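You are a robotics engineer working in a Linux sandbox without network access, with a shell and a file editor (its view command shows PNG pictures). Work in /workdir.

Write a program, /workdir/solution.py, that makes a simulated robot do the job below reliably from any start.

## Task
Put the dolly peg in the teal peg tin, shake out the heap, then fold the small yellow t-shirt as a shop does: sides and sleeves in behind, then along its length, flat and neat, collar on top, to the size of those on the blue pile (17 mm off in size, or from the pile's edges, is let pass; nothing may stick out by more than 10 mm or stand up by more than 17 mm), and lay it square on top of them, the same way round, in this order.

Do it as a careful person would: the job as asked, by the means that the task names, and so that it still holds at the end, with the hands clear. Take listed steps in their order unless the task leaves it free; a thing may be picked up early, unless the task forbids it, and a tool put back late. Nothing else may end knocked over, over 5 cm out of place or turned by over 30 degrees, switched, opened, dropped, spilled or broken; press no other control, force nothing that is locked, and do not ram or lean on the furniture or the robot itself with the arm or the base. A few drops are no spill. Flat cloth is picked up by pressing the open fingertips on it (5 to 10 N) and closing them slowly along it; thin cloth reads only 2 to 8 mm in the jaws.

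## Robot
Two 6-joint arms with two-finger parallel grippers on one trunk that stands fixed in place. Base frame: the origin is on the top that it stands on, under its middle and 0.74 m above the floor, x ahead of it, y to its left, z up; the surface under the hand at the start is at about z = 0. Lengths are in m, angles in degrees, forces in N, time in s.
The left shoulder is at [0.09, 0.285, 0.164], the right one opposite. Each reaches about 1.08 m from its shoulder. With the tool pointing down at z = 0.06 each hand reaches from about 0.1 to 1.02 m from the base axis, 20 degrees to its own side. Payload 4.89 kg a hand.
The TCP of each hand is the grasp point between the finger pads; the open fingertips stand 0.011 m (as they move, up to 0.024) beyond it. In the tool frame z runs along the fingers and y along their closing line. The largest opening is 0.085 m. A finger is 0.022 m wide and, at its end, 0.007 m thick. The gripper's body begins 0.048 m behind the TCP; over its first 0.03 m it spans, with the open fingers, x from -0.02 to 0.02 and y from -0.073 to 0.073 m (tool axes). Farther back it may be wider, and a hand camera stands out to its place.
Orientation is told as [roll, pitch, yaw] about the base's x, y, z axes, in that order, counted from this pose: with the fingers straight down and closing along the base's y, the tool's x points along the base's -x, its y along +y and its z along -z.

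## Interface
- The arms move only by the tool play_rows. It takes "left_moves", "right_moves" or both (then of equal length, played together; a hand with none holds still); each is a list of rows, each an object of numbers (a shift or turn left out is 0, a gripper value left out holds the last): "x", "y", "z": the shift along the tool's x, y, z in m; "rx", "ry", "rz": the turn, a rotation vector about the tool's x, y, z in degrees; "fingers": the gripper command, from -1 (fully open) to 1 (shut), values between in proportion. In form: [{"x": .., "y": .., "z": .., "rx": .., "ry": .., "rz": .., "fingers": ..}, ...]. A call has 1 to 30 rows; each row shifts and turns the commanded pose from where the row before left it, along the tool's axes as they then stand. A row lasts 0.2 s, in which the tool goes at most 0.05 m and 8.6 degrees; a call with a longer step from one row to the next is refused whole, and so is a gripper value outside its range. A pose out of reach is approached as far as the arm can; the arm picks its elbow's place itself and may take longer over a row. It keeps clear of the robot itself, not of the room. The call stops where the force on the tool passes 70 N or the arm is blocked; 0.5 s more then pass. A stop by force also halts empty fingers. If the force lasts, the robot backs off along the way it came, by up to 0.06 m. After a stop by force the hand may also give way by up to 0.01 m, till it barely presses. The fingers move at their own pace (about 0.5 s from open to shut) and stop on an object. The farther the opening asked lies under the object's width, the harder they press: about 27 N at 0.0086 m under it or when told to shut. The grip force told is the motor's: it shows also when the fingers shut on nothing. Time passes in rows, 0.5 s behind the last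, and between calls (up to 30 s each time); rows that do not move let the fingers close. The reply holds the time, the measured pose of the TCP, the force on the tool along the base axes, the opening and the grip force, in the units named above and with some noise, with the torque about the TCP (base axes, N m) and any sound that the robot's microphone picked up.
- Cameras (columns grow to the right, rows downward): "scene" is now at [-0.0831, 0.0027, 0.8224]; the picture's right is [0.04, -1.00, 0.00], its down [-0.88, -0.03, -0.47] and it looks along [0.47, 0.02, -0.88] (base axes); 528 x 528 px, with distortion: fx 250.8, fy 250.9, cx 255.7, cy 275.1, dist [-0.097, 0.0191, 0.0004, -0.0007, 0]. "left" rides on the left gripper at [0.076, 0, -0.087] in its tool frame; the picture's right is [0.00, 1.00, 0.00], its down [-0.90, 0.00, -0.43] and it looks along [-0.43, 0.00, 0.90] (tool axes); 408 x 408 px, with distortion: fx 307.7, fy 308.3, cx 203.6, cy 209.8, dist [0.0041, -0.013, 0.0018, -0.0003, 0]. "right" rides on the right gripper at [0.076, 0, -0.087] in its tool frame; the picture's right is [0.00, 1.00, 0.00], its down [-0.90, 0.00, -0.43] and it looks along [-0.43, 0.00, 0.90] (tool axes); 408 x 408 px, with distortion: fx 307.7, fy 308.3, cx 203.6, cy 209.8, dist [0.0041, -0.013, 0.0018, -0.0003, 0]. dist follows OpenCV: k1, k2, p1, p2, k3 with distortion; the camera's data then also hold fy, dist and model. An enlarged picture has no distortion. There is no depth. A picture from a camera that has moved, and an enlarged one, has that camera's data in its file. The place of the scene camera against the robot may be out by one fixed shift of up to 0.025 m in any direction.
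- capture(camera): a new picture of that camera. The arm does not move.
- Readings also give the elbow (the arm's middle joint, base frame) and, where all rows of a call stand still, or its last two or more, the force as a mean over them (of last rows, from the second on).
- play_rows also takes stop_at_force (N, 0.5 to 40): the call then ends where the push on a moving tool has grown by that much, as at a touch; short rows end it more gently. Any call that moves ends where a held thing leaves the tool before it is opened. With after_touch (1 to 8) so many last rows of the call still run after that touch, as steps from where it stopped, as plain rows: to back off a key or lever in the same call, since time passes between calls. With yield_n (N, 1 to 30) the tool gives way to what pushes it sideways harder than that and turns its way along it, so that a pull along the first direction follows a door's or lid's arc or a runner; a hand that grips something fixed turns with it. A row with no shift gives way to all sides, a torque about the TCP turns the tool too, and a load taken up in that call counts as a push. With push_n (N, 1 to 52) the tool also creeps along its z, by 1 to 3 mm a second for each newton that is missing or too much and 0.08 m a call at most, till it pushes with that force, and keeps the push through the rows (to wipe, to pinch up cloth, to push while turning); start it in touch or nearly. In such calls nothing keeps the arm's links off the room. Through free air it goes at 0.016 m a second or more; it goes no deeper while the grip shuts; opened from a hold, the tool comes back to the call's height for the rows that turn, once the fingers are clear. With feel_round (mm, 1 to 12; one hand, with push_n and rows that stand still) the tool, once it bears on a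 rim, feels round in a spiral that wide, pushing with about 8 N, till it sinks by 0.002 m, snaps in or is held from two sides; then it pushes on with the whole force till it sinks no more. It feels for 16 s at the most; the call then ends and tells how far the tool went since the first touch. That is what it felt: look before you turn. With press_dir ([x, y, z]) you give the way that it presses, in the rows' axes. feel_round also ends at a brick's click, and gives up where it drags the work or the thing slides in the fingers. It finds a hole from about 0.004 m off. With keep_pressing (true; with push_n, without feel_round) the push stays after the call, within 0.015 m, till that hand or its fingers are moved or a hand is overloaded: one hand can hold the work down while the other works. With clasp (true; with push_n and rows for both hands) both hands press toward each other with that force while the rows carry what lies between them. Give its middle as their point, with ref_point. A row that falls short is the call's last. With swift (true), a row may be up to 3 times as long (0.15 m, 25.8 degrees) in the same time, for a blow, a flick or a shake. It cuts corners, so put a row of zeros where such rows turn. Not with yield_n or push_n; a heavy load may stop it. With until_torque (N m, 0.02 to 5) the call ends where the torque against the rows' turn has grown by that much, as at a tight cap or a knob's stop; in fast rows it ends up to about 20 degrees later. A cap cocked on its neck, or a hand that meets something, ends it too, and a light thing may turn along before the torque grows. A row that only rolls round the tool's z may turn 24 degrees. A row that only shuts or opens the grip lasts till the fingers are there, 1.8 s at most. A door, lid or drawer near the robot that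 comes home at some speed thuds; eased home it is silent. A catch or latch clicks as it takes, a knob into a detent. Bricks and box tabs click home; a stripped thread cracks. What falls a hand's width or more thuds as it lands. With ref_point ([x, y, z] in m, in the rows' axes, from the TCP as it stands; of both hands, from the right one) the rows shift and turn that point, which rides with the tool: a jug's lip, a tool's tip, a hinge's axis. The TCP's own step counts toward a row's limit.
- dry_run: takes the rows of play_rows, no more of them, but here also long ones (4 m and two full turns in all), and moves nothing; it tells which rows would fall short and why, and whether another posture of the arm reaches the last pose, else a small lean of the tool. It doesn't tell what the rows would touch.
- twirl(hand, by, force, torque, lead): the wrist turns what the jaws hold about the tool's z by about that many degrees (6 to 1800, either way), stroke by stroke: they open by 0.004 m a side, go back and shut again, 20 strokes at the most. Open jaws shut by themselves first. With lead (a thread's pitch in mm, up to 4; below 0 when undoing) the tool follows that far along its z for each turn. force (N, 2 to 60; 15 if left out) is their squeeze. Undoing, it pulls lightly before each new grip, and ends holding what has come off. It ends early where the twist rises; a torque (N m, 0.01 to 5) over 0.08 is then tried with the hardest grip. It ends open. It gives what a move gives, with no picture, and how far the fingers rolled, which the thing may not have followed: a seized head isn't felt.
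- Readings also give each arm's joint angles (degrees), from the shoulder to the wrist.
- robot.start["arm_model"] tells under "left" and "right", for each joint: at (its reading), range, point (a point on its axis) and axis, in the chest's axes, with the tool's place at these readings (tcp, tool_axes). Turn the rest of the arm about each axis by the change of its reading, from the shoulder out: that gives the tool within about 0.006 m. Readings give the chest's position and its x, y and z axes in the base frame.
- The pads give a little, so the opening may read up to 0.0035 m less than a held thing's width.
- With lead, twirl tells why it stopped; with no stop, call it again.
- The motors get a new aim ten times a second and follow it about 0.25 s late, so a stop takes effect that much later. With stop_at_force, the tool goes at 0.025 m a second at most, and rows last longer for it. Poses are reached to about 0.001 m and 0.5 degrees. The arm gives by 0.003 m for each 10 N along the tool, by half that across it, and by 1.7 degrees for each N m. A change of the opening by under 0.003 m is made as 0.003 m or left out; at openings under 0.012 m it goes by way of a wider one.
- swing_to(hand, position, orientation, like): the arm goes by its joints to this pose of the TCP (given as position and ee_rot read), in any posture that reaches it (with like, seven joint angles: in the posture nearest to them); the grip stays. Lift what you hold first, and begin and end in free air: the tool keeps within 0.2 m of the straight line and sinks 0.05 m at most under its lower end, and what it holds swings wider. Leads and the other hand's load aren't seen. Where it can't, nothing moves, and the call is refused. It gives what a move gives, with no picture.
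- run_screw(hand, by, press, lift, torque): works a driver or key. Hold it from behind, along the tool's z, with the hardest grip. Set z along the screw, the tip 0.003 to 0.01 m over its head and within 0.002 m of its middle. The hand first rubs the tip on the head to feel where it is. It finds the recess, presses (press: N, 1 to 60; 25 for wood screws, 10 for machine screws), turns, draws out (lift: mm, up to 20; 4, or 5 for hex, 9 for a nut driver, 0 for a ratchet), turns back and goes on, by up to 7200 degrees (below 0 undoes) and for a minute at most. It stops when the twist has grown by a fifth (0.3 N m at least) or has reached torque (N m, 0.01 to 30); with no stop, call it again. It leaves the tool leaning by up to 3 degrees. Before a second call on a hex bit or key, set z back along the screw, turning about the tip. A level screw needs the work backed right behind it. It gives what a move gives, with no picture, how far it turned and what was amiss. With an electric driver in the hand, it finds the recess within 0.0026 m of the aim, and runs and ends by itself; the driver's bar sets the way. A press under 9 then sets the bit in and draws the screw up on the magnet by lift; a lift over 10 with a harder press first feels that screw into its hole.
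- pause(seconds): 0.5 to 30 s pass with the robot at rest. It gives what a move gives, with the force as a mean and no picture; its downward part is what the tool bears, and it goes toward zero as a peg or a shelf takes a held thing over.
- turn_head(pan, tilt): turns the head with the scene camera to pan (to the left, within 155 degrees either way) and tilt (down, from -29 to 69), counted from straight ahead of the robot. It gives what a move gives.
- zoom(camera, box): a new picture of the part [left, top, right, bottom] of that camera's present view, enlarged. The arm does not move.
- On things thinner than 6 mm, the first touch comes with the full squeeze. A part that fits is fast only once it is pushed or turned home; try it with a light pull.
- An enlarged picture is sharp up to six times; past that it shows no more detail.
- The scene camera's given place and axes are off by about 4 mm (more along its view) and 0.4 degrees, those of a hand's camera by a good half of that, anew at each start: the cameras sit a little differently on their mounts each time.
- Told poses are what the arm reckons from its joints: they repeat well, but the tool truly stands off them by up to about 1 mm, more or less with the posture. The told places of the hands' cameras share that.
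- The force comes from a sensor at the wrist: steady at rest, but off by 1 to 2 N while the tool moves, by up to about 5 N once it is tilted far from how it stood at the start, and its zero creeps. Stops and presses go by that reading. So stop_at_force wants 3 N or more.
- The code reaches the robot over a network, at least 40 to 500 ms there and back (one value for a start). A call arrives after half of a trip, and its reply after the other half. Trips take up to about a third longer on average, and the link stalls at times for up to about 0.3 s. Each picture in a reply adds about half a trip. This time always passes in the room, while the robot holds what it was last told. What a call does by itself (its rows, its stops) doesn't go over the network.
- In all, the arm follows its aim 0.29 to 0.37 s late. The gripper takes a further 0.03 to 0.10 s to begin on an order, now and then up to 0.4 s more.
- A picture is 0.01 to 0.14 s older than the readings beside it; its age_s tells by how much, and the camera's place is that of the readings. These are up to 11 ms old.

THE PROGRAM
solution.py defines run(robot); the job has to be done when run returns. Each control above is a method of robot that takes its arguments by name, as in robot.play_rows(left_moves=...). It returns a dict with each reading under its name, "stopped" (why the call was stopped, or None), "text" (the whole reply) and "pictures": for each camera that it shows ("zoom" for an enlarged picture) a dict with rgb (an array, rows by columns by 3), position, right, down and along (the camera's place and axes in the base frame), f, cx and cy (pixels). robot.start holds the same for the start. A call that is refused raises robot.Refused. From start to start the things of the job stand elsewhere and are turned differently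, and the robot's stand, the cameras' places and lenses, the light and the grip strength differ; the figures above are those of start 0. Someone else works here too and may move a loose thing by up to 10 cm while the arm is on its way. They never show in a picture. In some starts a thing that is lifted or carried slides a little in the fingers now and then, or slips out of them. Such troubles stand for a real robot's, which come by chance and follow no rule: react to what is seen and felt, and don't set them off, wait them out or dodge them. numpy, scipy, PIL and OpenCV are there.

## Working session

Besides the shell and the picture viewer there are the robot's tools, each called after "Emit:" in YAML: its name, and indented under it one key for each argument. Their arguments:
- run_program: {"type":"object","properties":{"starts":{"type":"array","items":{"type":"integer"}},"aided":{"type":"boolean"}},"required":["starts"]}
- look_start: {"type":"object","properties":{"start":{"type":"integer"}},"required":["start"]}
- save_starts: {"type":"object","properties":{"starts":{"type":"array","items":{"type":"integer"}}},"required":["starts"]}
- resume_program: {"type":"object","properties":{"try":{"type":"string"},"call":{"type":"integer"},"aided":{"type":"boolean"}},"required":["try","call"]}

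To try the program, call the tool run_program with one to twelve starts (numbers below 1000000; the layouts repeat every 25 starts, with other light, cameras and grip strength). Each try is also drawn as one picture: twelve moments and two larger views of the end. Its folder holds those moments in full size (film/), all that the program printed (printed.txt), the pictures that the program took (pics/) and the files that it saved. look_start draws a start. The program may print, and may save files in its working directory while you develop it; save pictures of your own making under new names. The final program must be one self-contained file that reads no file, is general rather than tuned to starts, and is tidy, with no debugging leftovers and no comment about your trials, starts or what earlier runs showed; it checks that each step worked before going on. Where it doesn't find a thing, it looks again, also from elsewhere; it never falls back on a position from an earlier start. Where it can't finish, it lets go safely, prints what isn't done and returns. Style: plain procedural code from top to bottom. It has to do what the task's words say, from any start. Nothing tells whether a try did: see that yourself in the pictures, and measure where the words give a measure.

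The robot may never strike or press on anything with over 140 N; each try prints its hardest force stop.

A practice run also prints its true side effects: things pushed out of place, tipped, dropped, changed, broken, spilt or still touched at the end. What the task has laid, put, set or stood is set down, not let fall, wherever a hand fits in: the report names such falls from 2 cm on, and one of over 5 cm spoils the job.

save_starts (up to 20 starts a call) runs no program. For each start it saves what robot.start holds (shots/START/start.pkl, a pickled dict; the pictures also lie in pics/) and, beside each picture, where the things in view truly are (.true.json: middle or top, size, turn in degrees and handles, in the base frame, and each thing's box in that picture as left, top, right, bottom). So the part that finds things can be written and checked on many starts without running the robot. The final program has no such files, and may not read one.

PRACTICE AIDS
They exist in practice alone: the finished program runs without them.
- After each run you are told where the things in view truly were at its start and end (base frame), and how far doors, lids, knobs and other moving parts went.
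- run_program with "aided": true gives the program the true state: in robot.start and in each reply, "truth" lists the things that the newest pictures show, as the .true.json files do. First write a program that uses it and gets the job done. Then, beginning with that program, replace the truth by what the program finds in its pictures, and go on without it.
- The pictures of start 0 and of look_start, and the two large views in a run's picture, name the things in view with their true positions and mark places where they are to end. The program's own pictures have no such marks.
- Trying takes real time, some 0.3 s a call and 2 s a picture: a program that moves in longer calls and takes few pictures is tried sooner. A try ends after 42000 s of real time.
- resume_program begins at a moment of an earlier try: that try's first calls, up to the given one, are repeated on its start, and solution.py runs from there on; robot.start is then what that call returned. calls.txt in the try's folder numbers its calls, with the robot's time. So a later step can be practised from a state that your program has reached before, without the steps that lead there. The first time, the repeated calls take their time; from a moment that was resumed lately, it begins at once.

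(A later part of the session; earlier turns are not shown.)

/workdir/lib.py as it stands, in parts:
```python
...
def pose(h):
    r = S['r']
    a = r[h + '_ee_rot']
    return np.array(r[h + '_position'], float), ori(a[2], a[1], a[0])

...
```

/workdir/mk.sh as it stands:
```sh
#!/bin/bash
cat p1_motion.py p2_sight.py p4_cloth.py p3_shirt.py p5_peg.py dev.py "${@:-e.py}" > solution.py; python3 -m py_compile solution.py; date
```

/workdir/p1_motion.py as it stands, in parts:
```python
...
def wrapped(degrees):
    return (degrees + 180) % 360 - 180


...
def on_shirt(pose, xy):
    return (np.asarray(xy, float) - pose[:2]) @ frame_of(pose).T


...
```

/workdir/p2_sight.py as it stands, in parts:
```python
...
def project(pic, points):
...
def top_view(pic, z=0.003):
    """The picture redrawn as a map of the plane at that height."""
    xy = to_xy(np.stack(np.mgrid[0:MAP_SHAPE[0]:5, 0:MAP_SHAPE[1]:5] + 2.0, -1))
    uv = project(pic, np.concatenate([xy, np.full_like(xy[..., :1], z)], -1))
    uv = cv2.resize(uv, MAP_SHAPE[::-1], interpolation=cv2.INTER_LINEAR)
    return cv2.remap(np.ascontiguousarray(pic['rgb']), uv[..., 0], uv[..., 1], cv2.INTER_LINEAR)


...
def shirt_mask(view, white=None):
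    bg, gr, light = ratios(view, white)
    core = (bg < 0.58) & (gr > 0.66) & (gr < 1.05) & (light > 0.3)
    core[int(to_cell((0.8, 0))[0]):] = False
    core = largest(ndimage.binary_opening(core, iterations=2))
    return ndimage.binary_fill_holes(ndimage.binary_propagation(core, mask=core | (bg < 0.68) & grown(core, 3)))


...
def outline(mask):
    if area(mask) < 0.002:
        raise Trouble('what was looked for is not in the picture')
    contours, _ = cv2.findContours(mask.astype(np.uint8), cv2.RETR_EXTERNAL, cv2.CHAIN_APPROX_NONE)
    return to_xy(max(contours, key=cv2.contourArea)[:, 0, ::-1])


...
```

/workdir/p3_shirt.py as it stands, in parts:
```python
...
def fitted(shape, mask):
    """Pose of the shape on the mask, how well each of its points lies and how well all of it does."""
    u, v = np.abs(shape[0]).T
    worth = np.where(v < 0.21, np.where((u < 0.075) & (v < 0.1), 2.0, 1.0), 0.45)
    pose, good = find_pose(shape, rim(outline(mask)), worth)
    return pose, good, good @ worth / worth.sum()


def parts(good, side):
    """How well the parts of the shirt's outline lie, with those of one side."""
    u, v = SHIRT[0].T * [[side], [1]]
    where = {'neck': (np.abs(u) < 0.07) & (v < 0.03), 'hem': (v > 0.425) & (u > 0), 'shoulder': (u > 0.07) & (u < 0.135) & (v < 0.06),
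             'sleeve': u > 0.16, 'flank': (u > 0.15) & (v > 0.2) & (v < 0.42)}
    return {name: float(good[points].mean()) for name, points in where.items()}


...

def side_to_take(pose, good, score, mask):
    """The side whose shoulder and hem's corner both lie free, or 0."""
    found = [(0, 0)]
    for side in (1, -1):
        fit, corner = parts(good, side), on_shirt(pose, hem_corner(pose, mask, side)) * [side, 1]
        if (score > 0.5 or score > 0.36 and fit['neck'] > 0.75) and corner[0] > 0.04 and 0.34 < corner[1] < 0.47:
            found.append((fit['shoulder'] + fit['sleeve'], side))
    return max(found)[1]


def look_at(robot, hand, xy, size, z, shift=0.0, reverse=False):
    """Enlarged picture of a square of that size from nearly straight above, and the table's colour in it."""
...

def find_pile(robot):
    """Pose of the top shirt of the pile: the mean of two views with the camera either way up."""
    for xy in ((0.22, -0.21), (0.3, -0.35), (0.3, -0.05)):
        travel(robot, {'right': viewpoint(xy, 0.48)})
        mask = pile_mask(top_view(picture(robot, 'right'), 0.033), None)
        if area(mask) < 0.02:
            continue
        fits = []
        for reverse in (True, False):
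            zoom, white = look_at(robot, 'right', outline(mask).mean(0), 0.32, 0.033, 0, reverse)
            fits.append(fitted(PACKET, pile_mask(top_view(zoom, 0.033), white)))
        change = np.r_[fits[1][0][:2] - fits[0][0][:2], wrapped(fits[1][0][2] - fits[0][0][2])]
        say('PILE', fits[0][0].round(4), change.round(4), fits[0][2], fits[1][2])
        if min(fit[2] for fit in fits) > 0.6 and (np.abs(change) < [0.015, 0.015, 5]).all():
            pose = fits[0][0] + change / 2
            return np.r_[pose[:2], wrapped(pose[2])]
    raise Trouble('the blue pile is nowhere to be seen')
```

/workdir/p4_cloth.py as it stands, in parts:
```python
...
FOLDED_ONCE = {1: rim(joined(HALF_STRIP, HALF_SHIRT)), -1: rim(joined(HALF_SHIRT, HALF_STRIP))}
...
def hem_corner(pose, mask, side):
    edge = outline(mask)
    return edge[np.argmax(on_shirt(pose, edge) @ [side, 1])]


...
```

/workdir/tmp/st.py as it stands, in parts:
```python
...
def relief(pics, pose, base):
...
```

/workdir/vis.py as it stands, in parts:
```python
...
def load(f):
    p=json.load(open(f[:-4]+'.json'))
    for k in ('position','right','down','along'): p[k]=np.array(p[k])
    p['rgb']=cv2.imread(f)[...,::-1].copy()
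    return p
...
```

```bash
cd /workdir && python3 - <<'E'
s=open('p3_shirt.py').read()
def sub(name,new,nxt):
    global s
    a=s.index('def %s('%name); b=s.index('def %s('%nxt)
    s=s[:a]+(new.strip('\n')+'\n\n\n' if new.strip() else '')+s[b:]
sub('side_to_take','''
def side_to_take(pose, good, score, mask):
    """The side whose shoulder and hem's corner both lie free, or 0; the collar has to lie toward the left hand."""
    found = [(0, 0)]
    for side in (1, -1):
        fit, corner = parts(good, side), on_shirt(pose, hem_corner(pose, mask, side)) * [side, 1]
        known = score > 0.42 or score > 0.36 and fit['neck'] > 0.4
        if known and -15 < wrapped(pose[2]) < 165 and 0.04 < corner[0] < 0.22 and 0.3 < corner[1] < 0.47:
            found.append((fit['shoulder'] + fit['sleeve'], side))
    return max(found)[1]
''','look_at')
s=s.replace('''def find_pile(''','''def relief(pics, xy, base):
    """Heights of those places over the base: where two pictures taken side by side show the same there."""
    greys = [np.log(pic['rgb'][..., :2].sum(2, dtype=np.float32) + 10) for pic in pics]
    weaves = [cv2.GaussianBlur(grey, (0, 0), 1) - cv2.GaussianBlur(grey, (0, 0), 6) for grey in greys]
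    levels, match = np.arange(-0.004, 0.07, 0.001), []
    for z in levels:
        pixels = [project(pic, np.dstack([xy, np.full(xy.shape[:2], base + z)])) for pic in pics]
        a, b = (cv2.remap(weave, px[..., 0], px[..., 1], cv2.INTER_LINEAR) for weave, px in zip(weaves, pixels))
        ab, aa, bb = (cv2.GaussianBlur(product, (0, 0), 2) for product in (a * b, a * a, b * b))
        match.append(cv2.GaussianBlur(ab / np.sqrt(aa * bb + 1e-12), (0, 0), 2.5))
    return np.where(np.max(match, 0) > 0.6, levels[np.argmax(match, 0)], np.nan)


def misfit(shape, pose, mask):
    """The widest gap between the shirt's outline and the shape's."""
    gaps = spatial.distance.cdist(on_shirt(pose, outline(mask)), shape[0])
    return max(gaps.min(0).max(), gaps.min(1).max())


def find_pile(''')
open('p3_shirt.py','w').write(s)
E
./mk.sh; cat > tmp/mf.py <<'E'
import sys,os,glob,pickle,re,ast; sys.path.insert(0,'/workdir'); os.chdir('/workdir')
import numpy as np, solution as S
for name,z in (('once',0.004),('strip',0.008),('packet',0.014)):
  for f in sorted(glob.glob(f'runs/02[15]_*/d*_{name}.pkl')):
    pic=pickle.load(open(f,'rb'))['pic']; view=S.top_view(pic,z); mask=S.shirt_mask(view,pic.get('white'))
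    fits=[(S.fitted(sh,mask),sh) for sh in (S.FOLDED_ONCE.values() if name=='once' else [getattr(S,name.upper())])]
    (pose,good,score),sh=max(fits,key=lambda f:f[0][2])
    print(name,f[6:20],'score %.2f misfit %.3f'%(score,S.misfit(sh,pose,mask)))
E
python3 tmp/mf.py; ls shots | head -30 | tr '\n' ' '
```

```text
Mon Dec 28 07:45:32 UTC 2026
once 21_start0/d17_ score 0.83 misfit 0.014
once 21_start1/d20_ score 0.82 misfit 0.022
once 21_start11/d17 score 0.84 misfit 0.015
once 21_start2/d30_ score 0.82 misfit 0.035
once 21_start4/d24_ score 0.82 misfit 0.024
once 21_start5/d34_ score 0.70 misfit 0.043
once 21_start8/d32_ score 0.80 misfit 0.048
once 21_start9/d20_ score 0.82 misfit 0.011
once 25_start12/d21 score 0.64 misfit 0.020
once 25_start15/d24 score 0.48 misfit 0.051
once 25_start22/d36 score 0.64 misfit 0.025
strip 21_start0/d22_ score 0.88 misfit 0.020
strip 21_start1/d25_ score 0.87 misfit 0.016
strip 21_start11/d22 score 0.88 misfit 0.035
strip 21_start2/d35_ score 0.91 misfit 0.014
strip 21_start4/d29_ score 0.86 misfit 0.041
strip 21_start5/d39_ score 0.90 misfit 0.018
strip 21_start9/d25_ score 0.86 misfit 0.010
strip 25_start12/d24 score 0.71 misfit 0.031
strip 25_start15/d27 score 0.68 misfit 0.035
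strip 25_start22/d39 score 0.69 misfit 0.028
packet 21_start0/d27_ score 0.88 misfit 0.010
packet 21_start1/d30_ score 0.81 misfit 0.115
packet 21_start2/d40_ score 0.76 misfit 0.016
packet 21_start4/d34_ score 0.92 misfit 0.008
packet 21_start5/d44_ score 0.93 misfit 0.009
packet 25_start12/d28 score 0.85 misfit 0.013
packet 25_start15/d31 score 0.69 misfit 0.019
packet 25_start22/d43 score 0.70 misfit 0.032
0 1 10 11 12 13 14 15 16 17 18 19 2 20 21 22 23 24 3 4 5 6 7 8 9 
```

```bash
cd /workdir && ls && wc -l p*.py e.py dev.py ghost.py mock.py && cat mk.sh && cat p1_motion.py
```

```text
__pycache__
core.py
data14.py
dev.py
e.py
fit.py
ghost.py
lib.py
log.txt
look.py
mk.sh
mock.py
mont.py
old
p1_motion.py
p2_sight.py
p3_shirt.py
p4_cloth.py
p5_peg.py
pegrun.py
pics
runs
scan.py
shots
solution.py
start0
tl.py
tmp
tools_m.py
vis.py
vm.py
  191 p1_motion.py
  183 p2_sight.py
  114 p3_shirt.py
  375 p4_cloth.py
  165 p5_peg.py
   10 pegrun.py
  126 e.py
   46 dev.py
   51 ghost.py
   69 mock.py
 1330 total
#!/bin/bash
cat p1_motion.py p2_sight.py p4_cloth.py p3_shirt.py p5_peg.py dev.py "${@:-e.py}" > solution.py; python3 -m py_compile solution.py; date
import numpy as np
import cv2
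from scipy import ndimage, spatial
from scipy.spatial.transform import Rotation

HANDS = ('left', 'right')
SIDE = {'left': 1, 'right': -1}
OTHER = {'left': 'right', 'right': 'left'}
OPEN = 0.085
TIP = 0.023         # from the TCP to the ends of the nearly shut fingers
WRIST = 0.265       # from the fingertips to the wrist
NOW = {'reply': None, 'aim': {}, 'mount': {}}


class Trouble(Exception):
    """A step did not go as planned."""


# ---------------------------------------------------------------- plane geometry

def unit(v):
    return np.asarray(v, float) / max(np.linalg.norm(v), 1e-9)


def heading(degrees):
    return np.array([np.cos(np.radians(degrees)), np.sin(np.radians(degrees))])


def bearing(v):
    return float(np.degrees(np.arctan2(v[1], v[0])))


def wrapped(degrees):
    return (degrees + 180) % 360 - 180


def frame_of(pose):
    """A pose is (x, y, direction of the collar). Rows: across the shirt (u) and down its length (v)."""
    return np.array([heading(pose[2] - 90), -heading(pose[2])])


def on_table(pose, uv):
    return np.asarray(pose[:2]) + np.asarray(uv, float) @ frame_of(pose)


def on_shirt(pose, xy):
    return (np.asarray(xy, float) - pose[:2]) @ frame_of(pose).T


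# ---------------------------------------------------------------- moving the hands

def stance(xy, z, yaw, width, lean=(0.0, 0.0)):
    """Place of the fingertips, yaw, lean (degrees, toward where the fingers point) and opening."""
    return np.array([xy[0], xy[1], z, yaw, lean[0], lean[1], width], float)


def varied(s, xy=None, z=None, yaw=None, width=None, lean=None):
    return stance(s[:2] if xy is None else xy, s[2] if z is None else z, s[3] if yaw is None else yaw,
                  s[6] if width is None else width, s[4:6] if lean is None else lean)


def tool_axes(s):
    turn = Rotation.from_rotvec([s[5], -s[4], 0], degrees=True) * Rotation.from_euler('z', s[3], degrees=True)
    return turn.as_matrix() * [-1, 1, -1]


def heard(reply):
    if 'left_position' in reply:
        NOW['reply'] = reply
    return reply


def opening(hand):
    return NOW['reply'][hand + '_grip_width']


def stance_of(tip, axes, width):
    lean = np.degrees(np.arccos(np.clip(-axes[2, 2], -1, 1))) * unit(axes[:2, 2])
    yaw = bearing(-(Rotation.from_rotvec([-lean[1], lean[0], 0], degrees=True).as_matrix() @ axes)[:2, 0])
    return stance(tip, tip[2], yaw, width, lean)


def leaning(xy, z, yaw, pitch, roll, width):
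    """Stance whose tool is pitched about its closing line and then rolled about the level line through the jaws."""
    return stance_of(np.r_[xy, z], Rotation.from_euler('ZXY', [yaw, roll, pitch], degrees=True).as_matrix() * [-1, 1, -1], width)


def standing(hand):
    """The hand's stance now; the orientation last asked for is kept where the reading agrees with it."""
    axes = Rotation.from_euler('xyz', NOW['reply'][hand + '_ee_rot'], degrees=True).as_matrix() * [-1, 1, -1]
    s, aim = stance_of(NOW['reply'][hand + '_position'] + TIP * axes[:, 2], axes, opening(hand)), NOW['aim'].get(hand)
    if aim is not None:
        s[6] = aim[6]
        if not NOW['reply'].get('stopped') and abs(wrapped(aim[3] - s[3])) + np.linalg.norm(aim[4:6] - s[4:6]) < 2:
            s[3:6] = aim[3:6]
    return s


def arm_heading(hand, s):
    wrist = s[:2] - WRIST * tool_axes(s)[:2, 2] - [0.06, 0.42 * SIDE[hand]]
    return bearing(wrist) + SIDE[hand] * np.degrees(np.arcsin(min(0.127 / np.linalg.norm(wrist), 1)))


def wrist_roll(hand, s):
    return wrapped(s[3] - arm_heading(hand, s))


def easy_yaw(hand, xy, yaw):
    """That yaw or its opposite, whichever rolls the wrist less."""
    return yaw if abs(wrist_roll(hand, stance(xy, 0, yaw, 0))) <= 90 else yaw + 180


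def fingers(width):
    return float(np.clip(1 - 2 * width / OPEN, -1, 1))


def row_between(a, b):
    before, after = tool_axes(a), tool_axes(b)
    shift = before.T @ (b[:3] - a[:3] - TIP * (after[:, 2] - before[:, 2]))
    return np.r_[shift, Rotation.from_matrix(before.T @ after).as_rotvec(degrees=True)]


def as_row(numbers):
    return dict(zip(('x', 'y', 'z', 'rx', 'ry', 'rz'), np.round(numbers, 6).tolist()))


def rows_along(ways, step, turn):
    """Rows that take the hands through their stances in time with each other."""
    rows = {hand: [] for hand in ways}
    last = {hand: standing(hand) for hand in ways}
    for index in range(max(len(way) for way in ways.values())):
        legs, count = {}, 1
        for hand, way in ways.items():
            a, b = last[hand].copy(), way[min(index, len(way) - 1)].copy()
            a[3], b[3] = (arm_heading(hand, s) + wrist_roll(hand, s) for s in (a, b))
            parts = np.array([row_between(a + (b - a) * k / 4, a + (b - a) * (k + 1) / 4) for k in range(4)])
            size = max(np.linalg.norm(parts[:, :3], axis=1).max() / step, np.linalg.norm(parts[:, 3:], axis=1).max() / turn)
            count = max(count, int(np.ceil(4 * size)))
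            legs[hand], last[hand] = (a, b), b
        for hand, (a, b) in legs.items():
            for k in range(count):
                rows[hand].append(as_row(row_between(a + (b - a) * k / count, a + (b - a) * (k + 1) / count)))
            if abs(b[6] - a[6]) > 0.0005:
                rows[hand][-count]['fingers'] = fingers(b[6])
    return rows


def play(robot, rows, **options):
    reply = heard(robot.play_rows(**{hand + '_moves': r for hand, r in rows.items()}, **options))
    trace(reply, rows)
    return reply


def move(robot, ways, step=0.048, turn=8.2, **options):
    """Takes the hands along their ways and makes sure that they arrived."""
    rows = rows_along(ways, step, turn)
    total = len(next(iter(rows.values())))
    for first in range(0, total, 30):
        reply = play(robot, {hand: r[first:first + 30] for hand, r in rows.items()}, **options)
        if reply['stopped'] or 'out of reach' in reply['text']:
            for hand in ways:
                NOW['aim'].pop(hand, None)
            if 'stop_at_force' in options and 'as was asked' in (reply['stopped'] or ''):
                return
            raise Trouble(reply['stopped'] or 'a pose was out of reach')
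    for hand, way in ways.items():
        NOW['aim'][hand] = way[-1].copy()
        if np.linalg.norm(standing(hand)[:3] - way[-1][:3]) > 0.02:
            raise Trouble('the %s hand did not get where it was sent' % hand)


def in_reach(robot, ways):
    rows = rows_along(ways, 0.3, 60)
    text = robot.dry_run(**{hand + '_moves': r for hand, r in rows.items()})['text']
    say('   dry:', text[:170].replace('\n', ' '))
    return 'every row is in reach' in text


def over(hand, goal, clear=0.08):
    """A way through free air: up, across and down to the goal."""
    start = standing(hand)
    return [varied(start, z=max(start[2], clear)), varied(goal, z=max(goal[2], clear)), goal]


def parked(hand):
    return stance((0.42, 0.48 * SIDE[hand]), 0.25, 0, OPEN)


def travel(robot, goals, clear=0.08):
    """Brings hands to their goals; one that has no goal gets out of the way."""
    move(robot, {hand: over(hand, goals.get(hand, parked(hand)), clear) for hand in HANDS})
```

```bash
cd /workdir && cat p2_sight.py
```

```text
# ---------------------------------------------------------------- seeing

CELL = 0.0015
MAP_ORIGIN = np.array([-0.12, -0.75])
MAP_SHAPE = (680, 950)


def project(pic, points):
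    d = np.asarray(points, np.float32) - np.asarray(pic['position'], np.float32)
    depth = np.maximum(d @ np.asarray(pic['along'], np.float32), 1e-3)
    x, y = d @ np.asarray(pic['right'], np.float32) / depth, d @ np.asarray(pic['down'], np.float32) / depth
    if pic.get('dist') is not None:
        k1, k2, p1, p2, k3 = map(float, pic['dist'])
        r2 = np.minimum(x * x + y * y, 2.5)
        s = 1 + r2 * (k1 + r2 * (k2 + r2 * k3))
        x, y = x * s + 2 * p1 * x * y + p2 * (r2 + 2 * x * x), y * s + p1 * (r2 + 2 * y * y) + 2 * p2 * x * y
    return np.stack([pic['cx'] + pic['f'] * x, pic['cy'] + pic.get('fy', pic['f']) * y], -1).astype(np.float32)


def to_cell(xy):
    return (np.asarray(xy, float) - MAP_ORIGIN) / CELL


def to_xy(cell):
    return MAP_ORIGIN + CELL * np.asarray(cell, float)


def value_at(image, xy):
    cells = np.clip(np.round(to_cell(xy)).astype(int), 0, np.array(MAP_SHAPE) - 1)
    return image[cells[..., 0], cells[..., 1]]


def top_view(pic, z=0.003):
    """The picture redrawn as a map of the plane at that height."""
    xy = to_xy(np.stack(np.mgrid[0:MAP_SHAPE[0]:5, 0:MAP_SHAPE[1]:5] + 2.0, -1))
    uv = project(pic, np.concatenate([xy, np.full_like(xy[..., :1], z)], -1))
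    uv = cv2.resize(uv, MAP_SHAPE[::-1], interpolation=cv2.INTER_LINEAR)
    return cv2.remap(np.ascontiguousarray(pic['rgb']), uv[..., 0], uv[..., 1], cv2.INTER_LINEAR)


def table_white(view):
    px = view[::4, ::4].reshape(-1, 3).astype(np.float32)
    px = px[px.min(1) > 0.72 * px.max(1)]
    px = px[px.sum(1) > 0.6 * np.percentile(px.sum(1), 95)]
    return np.median(px, 0)


def ratios(view, white=None):
    """Blue to green, green to red and brightness, all 1 on the bare table."""
    white = table_white(view) if white is None else white
    c = (cv2.GaussianBlur(view.astype(np.float32), (0, 0), 0.7) + 3) / (white + 3)
    return c[..., 2] / c[..., 1], c[..., 1] / c[..., 0], c[..., 1]


def largest(mask):
    labels, count = ndimage.label(mask)
    return labels == 1 + np.argmax(np.bincount(labels.ravel())[1:]) if count else mask


def grown(mask, cells):
    return cv2.dilate(mask.astype(np.uint8), cv2.getStructuringElement(cv2.MORPH_ELLIPSE, (2 * cells + 1,) * 2)) > 0


def area(mask):
    return mask.sum() * CELL ** 2


def shirt_mask(view, white=None):
    bg, gr, light = ratios(view, white)
    core = (bg < 0.58) & (gr > 0.66) & (gr < 1.05) & (light > 0.3)
    core[int(to_cell((0.8, 0))[0]):] = False
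    core = largest(ndimage.binary_opening(core, iterations=2))
    return ndimage.binary_fill_holes(ndimage.binary_propagation(core, mask=core | (bg < 0.68) & grown(core, 3)))


def pile_mask(view, white):
    bg, gr, _ = ratios(view, white)
    return ndimage.binary_fill_holes(largest(ndimage.binary_opening((bg > 1.17) & (gr > 1.2), iterations=2)))


def outline(mask):
    if area(mask) < 0.002:
        raise Trouble('what was looked for is not in the picture')
    contours, _ = cv2.findContours(mask.astype(np.uint8), cv2.RETR_EXTERNAL, cv2.CHAIN_APPROX_NONE)
    return to_xy(max(contours, key=cv2.contourArea)[:, 0, ::-1])


def rim(points, step=0.003):
    """Evenly spaced points of a closed line, with their outward normals."""
    closed = np.vstack([points, points[:1]])
    run = np.r_[0, np.cumsum(np.linalg.norm(np.diff(closed, axis=0), axis=1))]
    p = np.stack([np.interp(np.arange(0, run[-1], step), run, closed[:, k]) for k in (0, 1)], 1)
    if np.sum(p[:, 0] * np.roll(p[:, 1], -1) - p[:, 1] * np.roll(p[:, 0], -1)) < 0:
        p = p[::-1]
    t = np.roll(p, -2, 0) - np.roll(p, 2, 0)
    t /= np.maximum(np.linalg.norm(t, axis=1, keepdims=True), 1e-9)
    return p, np.stack([t[:, 1], -t[:, 0]], 1)


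def joined(half, other):
    """Closed line of one half and the mirror image of another."""
    return np.vstack([half, np.array(other)[::-1] * [-1, 1]])


def settle_pose(shape, edge, pose):
    """Draws the shape's outline onto the seen one; gives the pose and how well each of its points lies."""
    (q, m), (p, n) = shape, edge
    tree = spatial.cKDTree(np.c_[p, 0.02 * n])
    pose = np.array(pose, float)
    for reach in (0.015, 0.01, 0.007, 0.005, 0.005):
        x, normal = on_table(pose, q), m @ frame_of(pose)
        gap, j = tree.query(np.c_[x, 0.02 * normal])
        weight = np.exp(-0.25 * (gap / (reach + 0.003)) ** 2) * (gap < 3 * reach + 0.005)
        arm = x - x.mean(0)
        a = np.c_[normal, arm[:, 0] * normal[:, 1] - arm[:, 1] * normal[:, 0]] * weight[:, None]
        b = np.sum((p[j] - x) * normal, 1) * weight
        dx, dy, turn = np.linalg.solve(a.T @ a + np.diag([0.1, 0.1, 0.002]), a.T @ b)
        arm = pose[:2] - x.mean(0)
        pose += [dx - turn * arm[1], dy + turn * arm[0], np.degrees(turn)]
    gap, _ = tree.query(np.c_[on_table(pose, q), 0.02 * m @ frame_of(pose)])
    return pose, np.exp(-0.5 * (gap / 0.009) ** 2)


def find_pose(shape, edge, worth):
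    """Best lie of the shape on the seen outline, which may show only a part of it."""
    (q, m), (p, n) = shape, edge
    found = []
    for angle in range(0, 360, 6):
        frame = frame_of((0, 0, angle))
        i, j = np.nonzero((m[::2] @ frame) @ n[::2].T > 0.93)
        cells = np.round((p[::2][j] - (q[::2] @ frame)[i] - p.mean(0)) / 0.008).astype(int) + 100
        votes = np.bincount(np.clip(cells, 0, 199) @ [200, 1], worth[::2][i], 40000).reshape(200, 200)
        votes = cv2.GaussianBlur(votes.astype(np.float32), (0, 0), 1.0)
        best = np.unravel_index(np.argmax(votes), votes.shape)
        found.append((votes[best], np.r_[p.mean(0) + (np.array(best) - 100) * 0.008, angle]))
    fits = [settle_pose(shape, edge, pose) for _, pose in sorted(found, key=lambda f: -f[0])[:12]]
    return max(fits, key=lambda fit: fit[1] @ worth)


def inward_from(mask, tip, reach=0.035):
    points = to_xy(np.argwhere(mask))
    return unit(points[np.linalg.norm(points - tip, axis=1) < reach].mean(0) - tip)


def corners_of(mask):
    return cv2.approxPolyDP(cv2.convexHull(outline(mask).astype(np.float32)), 0.012, True)[:, 0].astype(float)


def farthest(points, room, places):
    """The one of the points that lies farthest from those places and leaves room for the fingers."""
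    gaps = np.min([np.linalg.norm(points - place, axis=1) for place in places], 0)
    return points[np.argmax(gaps - 10 * np.maximum(0.03 - value_at(room, points), 0))]


def viewpoint(xy, height, slant=0.0, reverse=False):
    """Stance whose camera, at that height, sees the place clear of the fingers, slanting away from the robot."""
    s = stance((0, 0), 0, 180 * reverse, OPEN, (slant + (15.0 if reverse else -15.0), 0))
    s[:3] = [xy[0] - height * np.tan(np.radians(slant)), xy[1], height] - tool_axes(s) @ [0.076, 0, -0.087 - TIP]
    return s


def trued(pic, camera):
    """The picture with its camera's axes put right."""
    names = ('right', 'down', 'along')
    axes = NOW['mount'].get(camera, np.eye(3)) @ np.array([pic[name] for name in names])
    return dict(pic, **dict(zip(names, axes)))


def picture(robot, camera):
    pic = trued(heard(robot.capture(camera=camera))['pictures'][camera], camera)
    tr()
    return pic


def close_up(robot, camera, pic, point, size):
    """Enlarged picture of a square of that size round the point."""
    middle = project(pic, point)
    half = min(0.5 * size * pic['f'] / np.linalg.norm(np.asarray(point) - pic['position']), len(pic['rgb']) / 2)
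    middle = np.clip(middle, half, len(pic['rgb']) - half)
    box = [int(v) for v in np.r_[middle - half, middle + half]]
    return trued(heard(robot.zoom(camera=camera, box=box))['pictures']['zoom'], camera)
```

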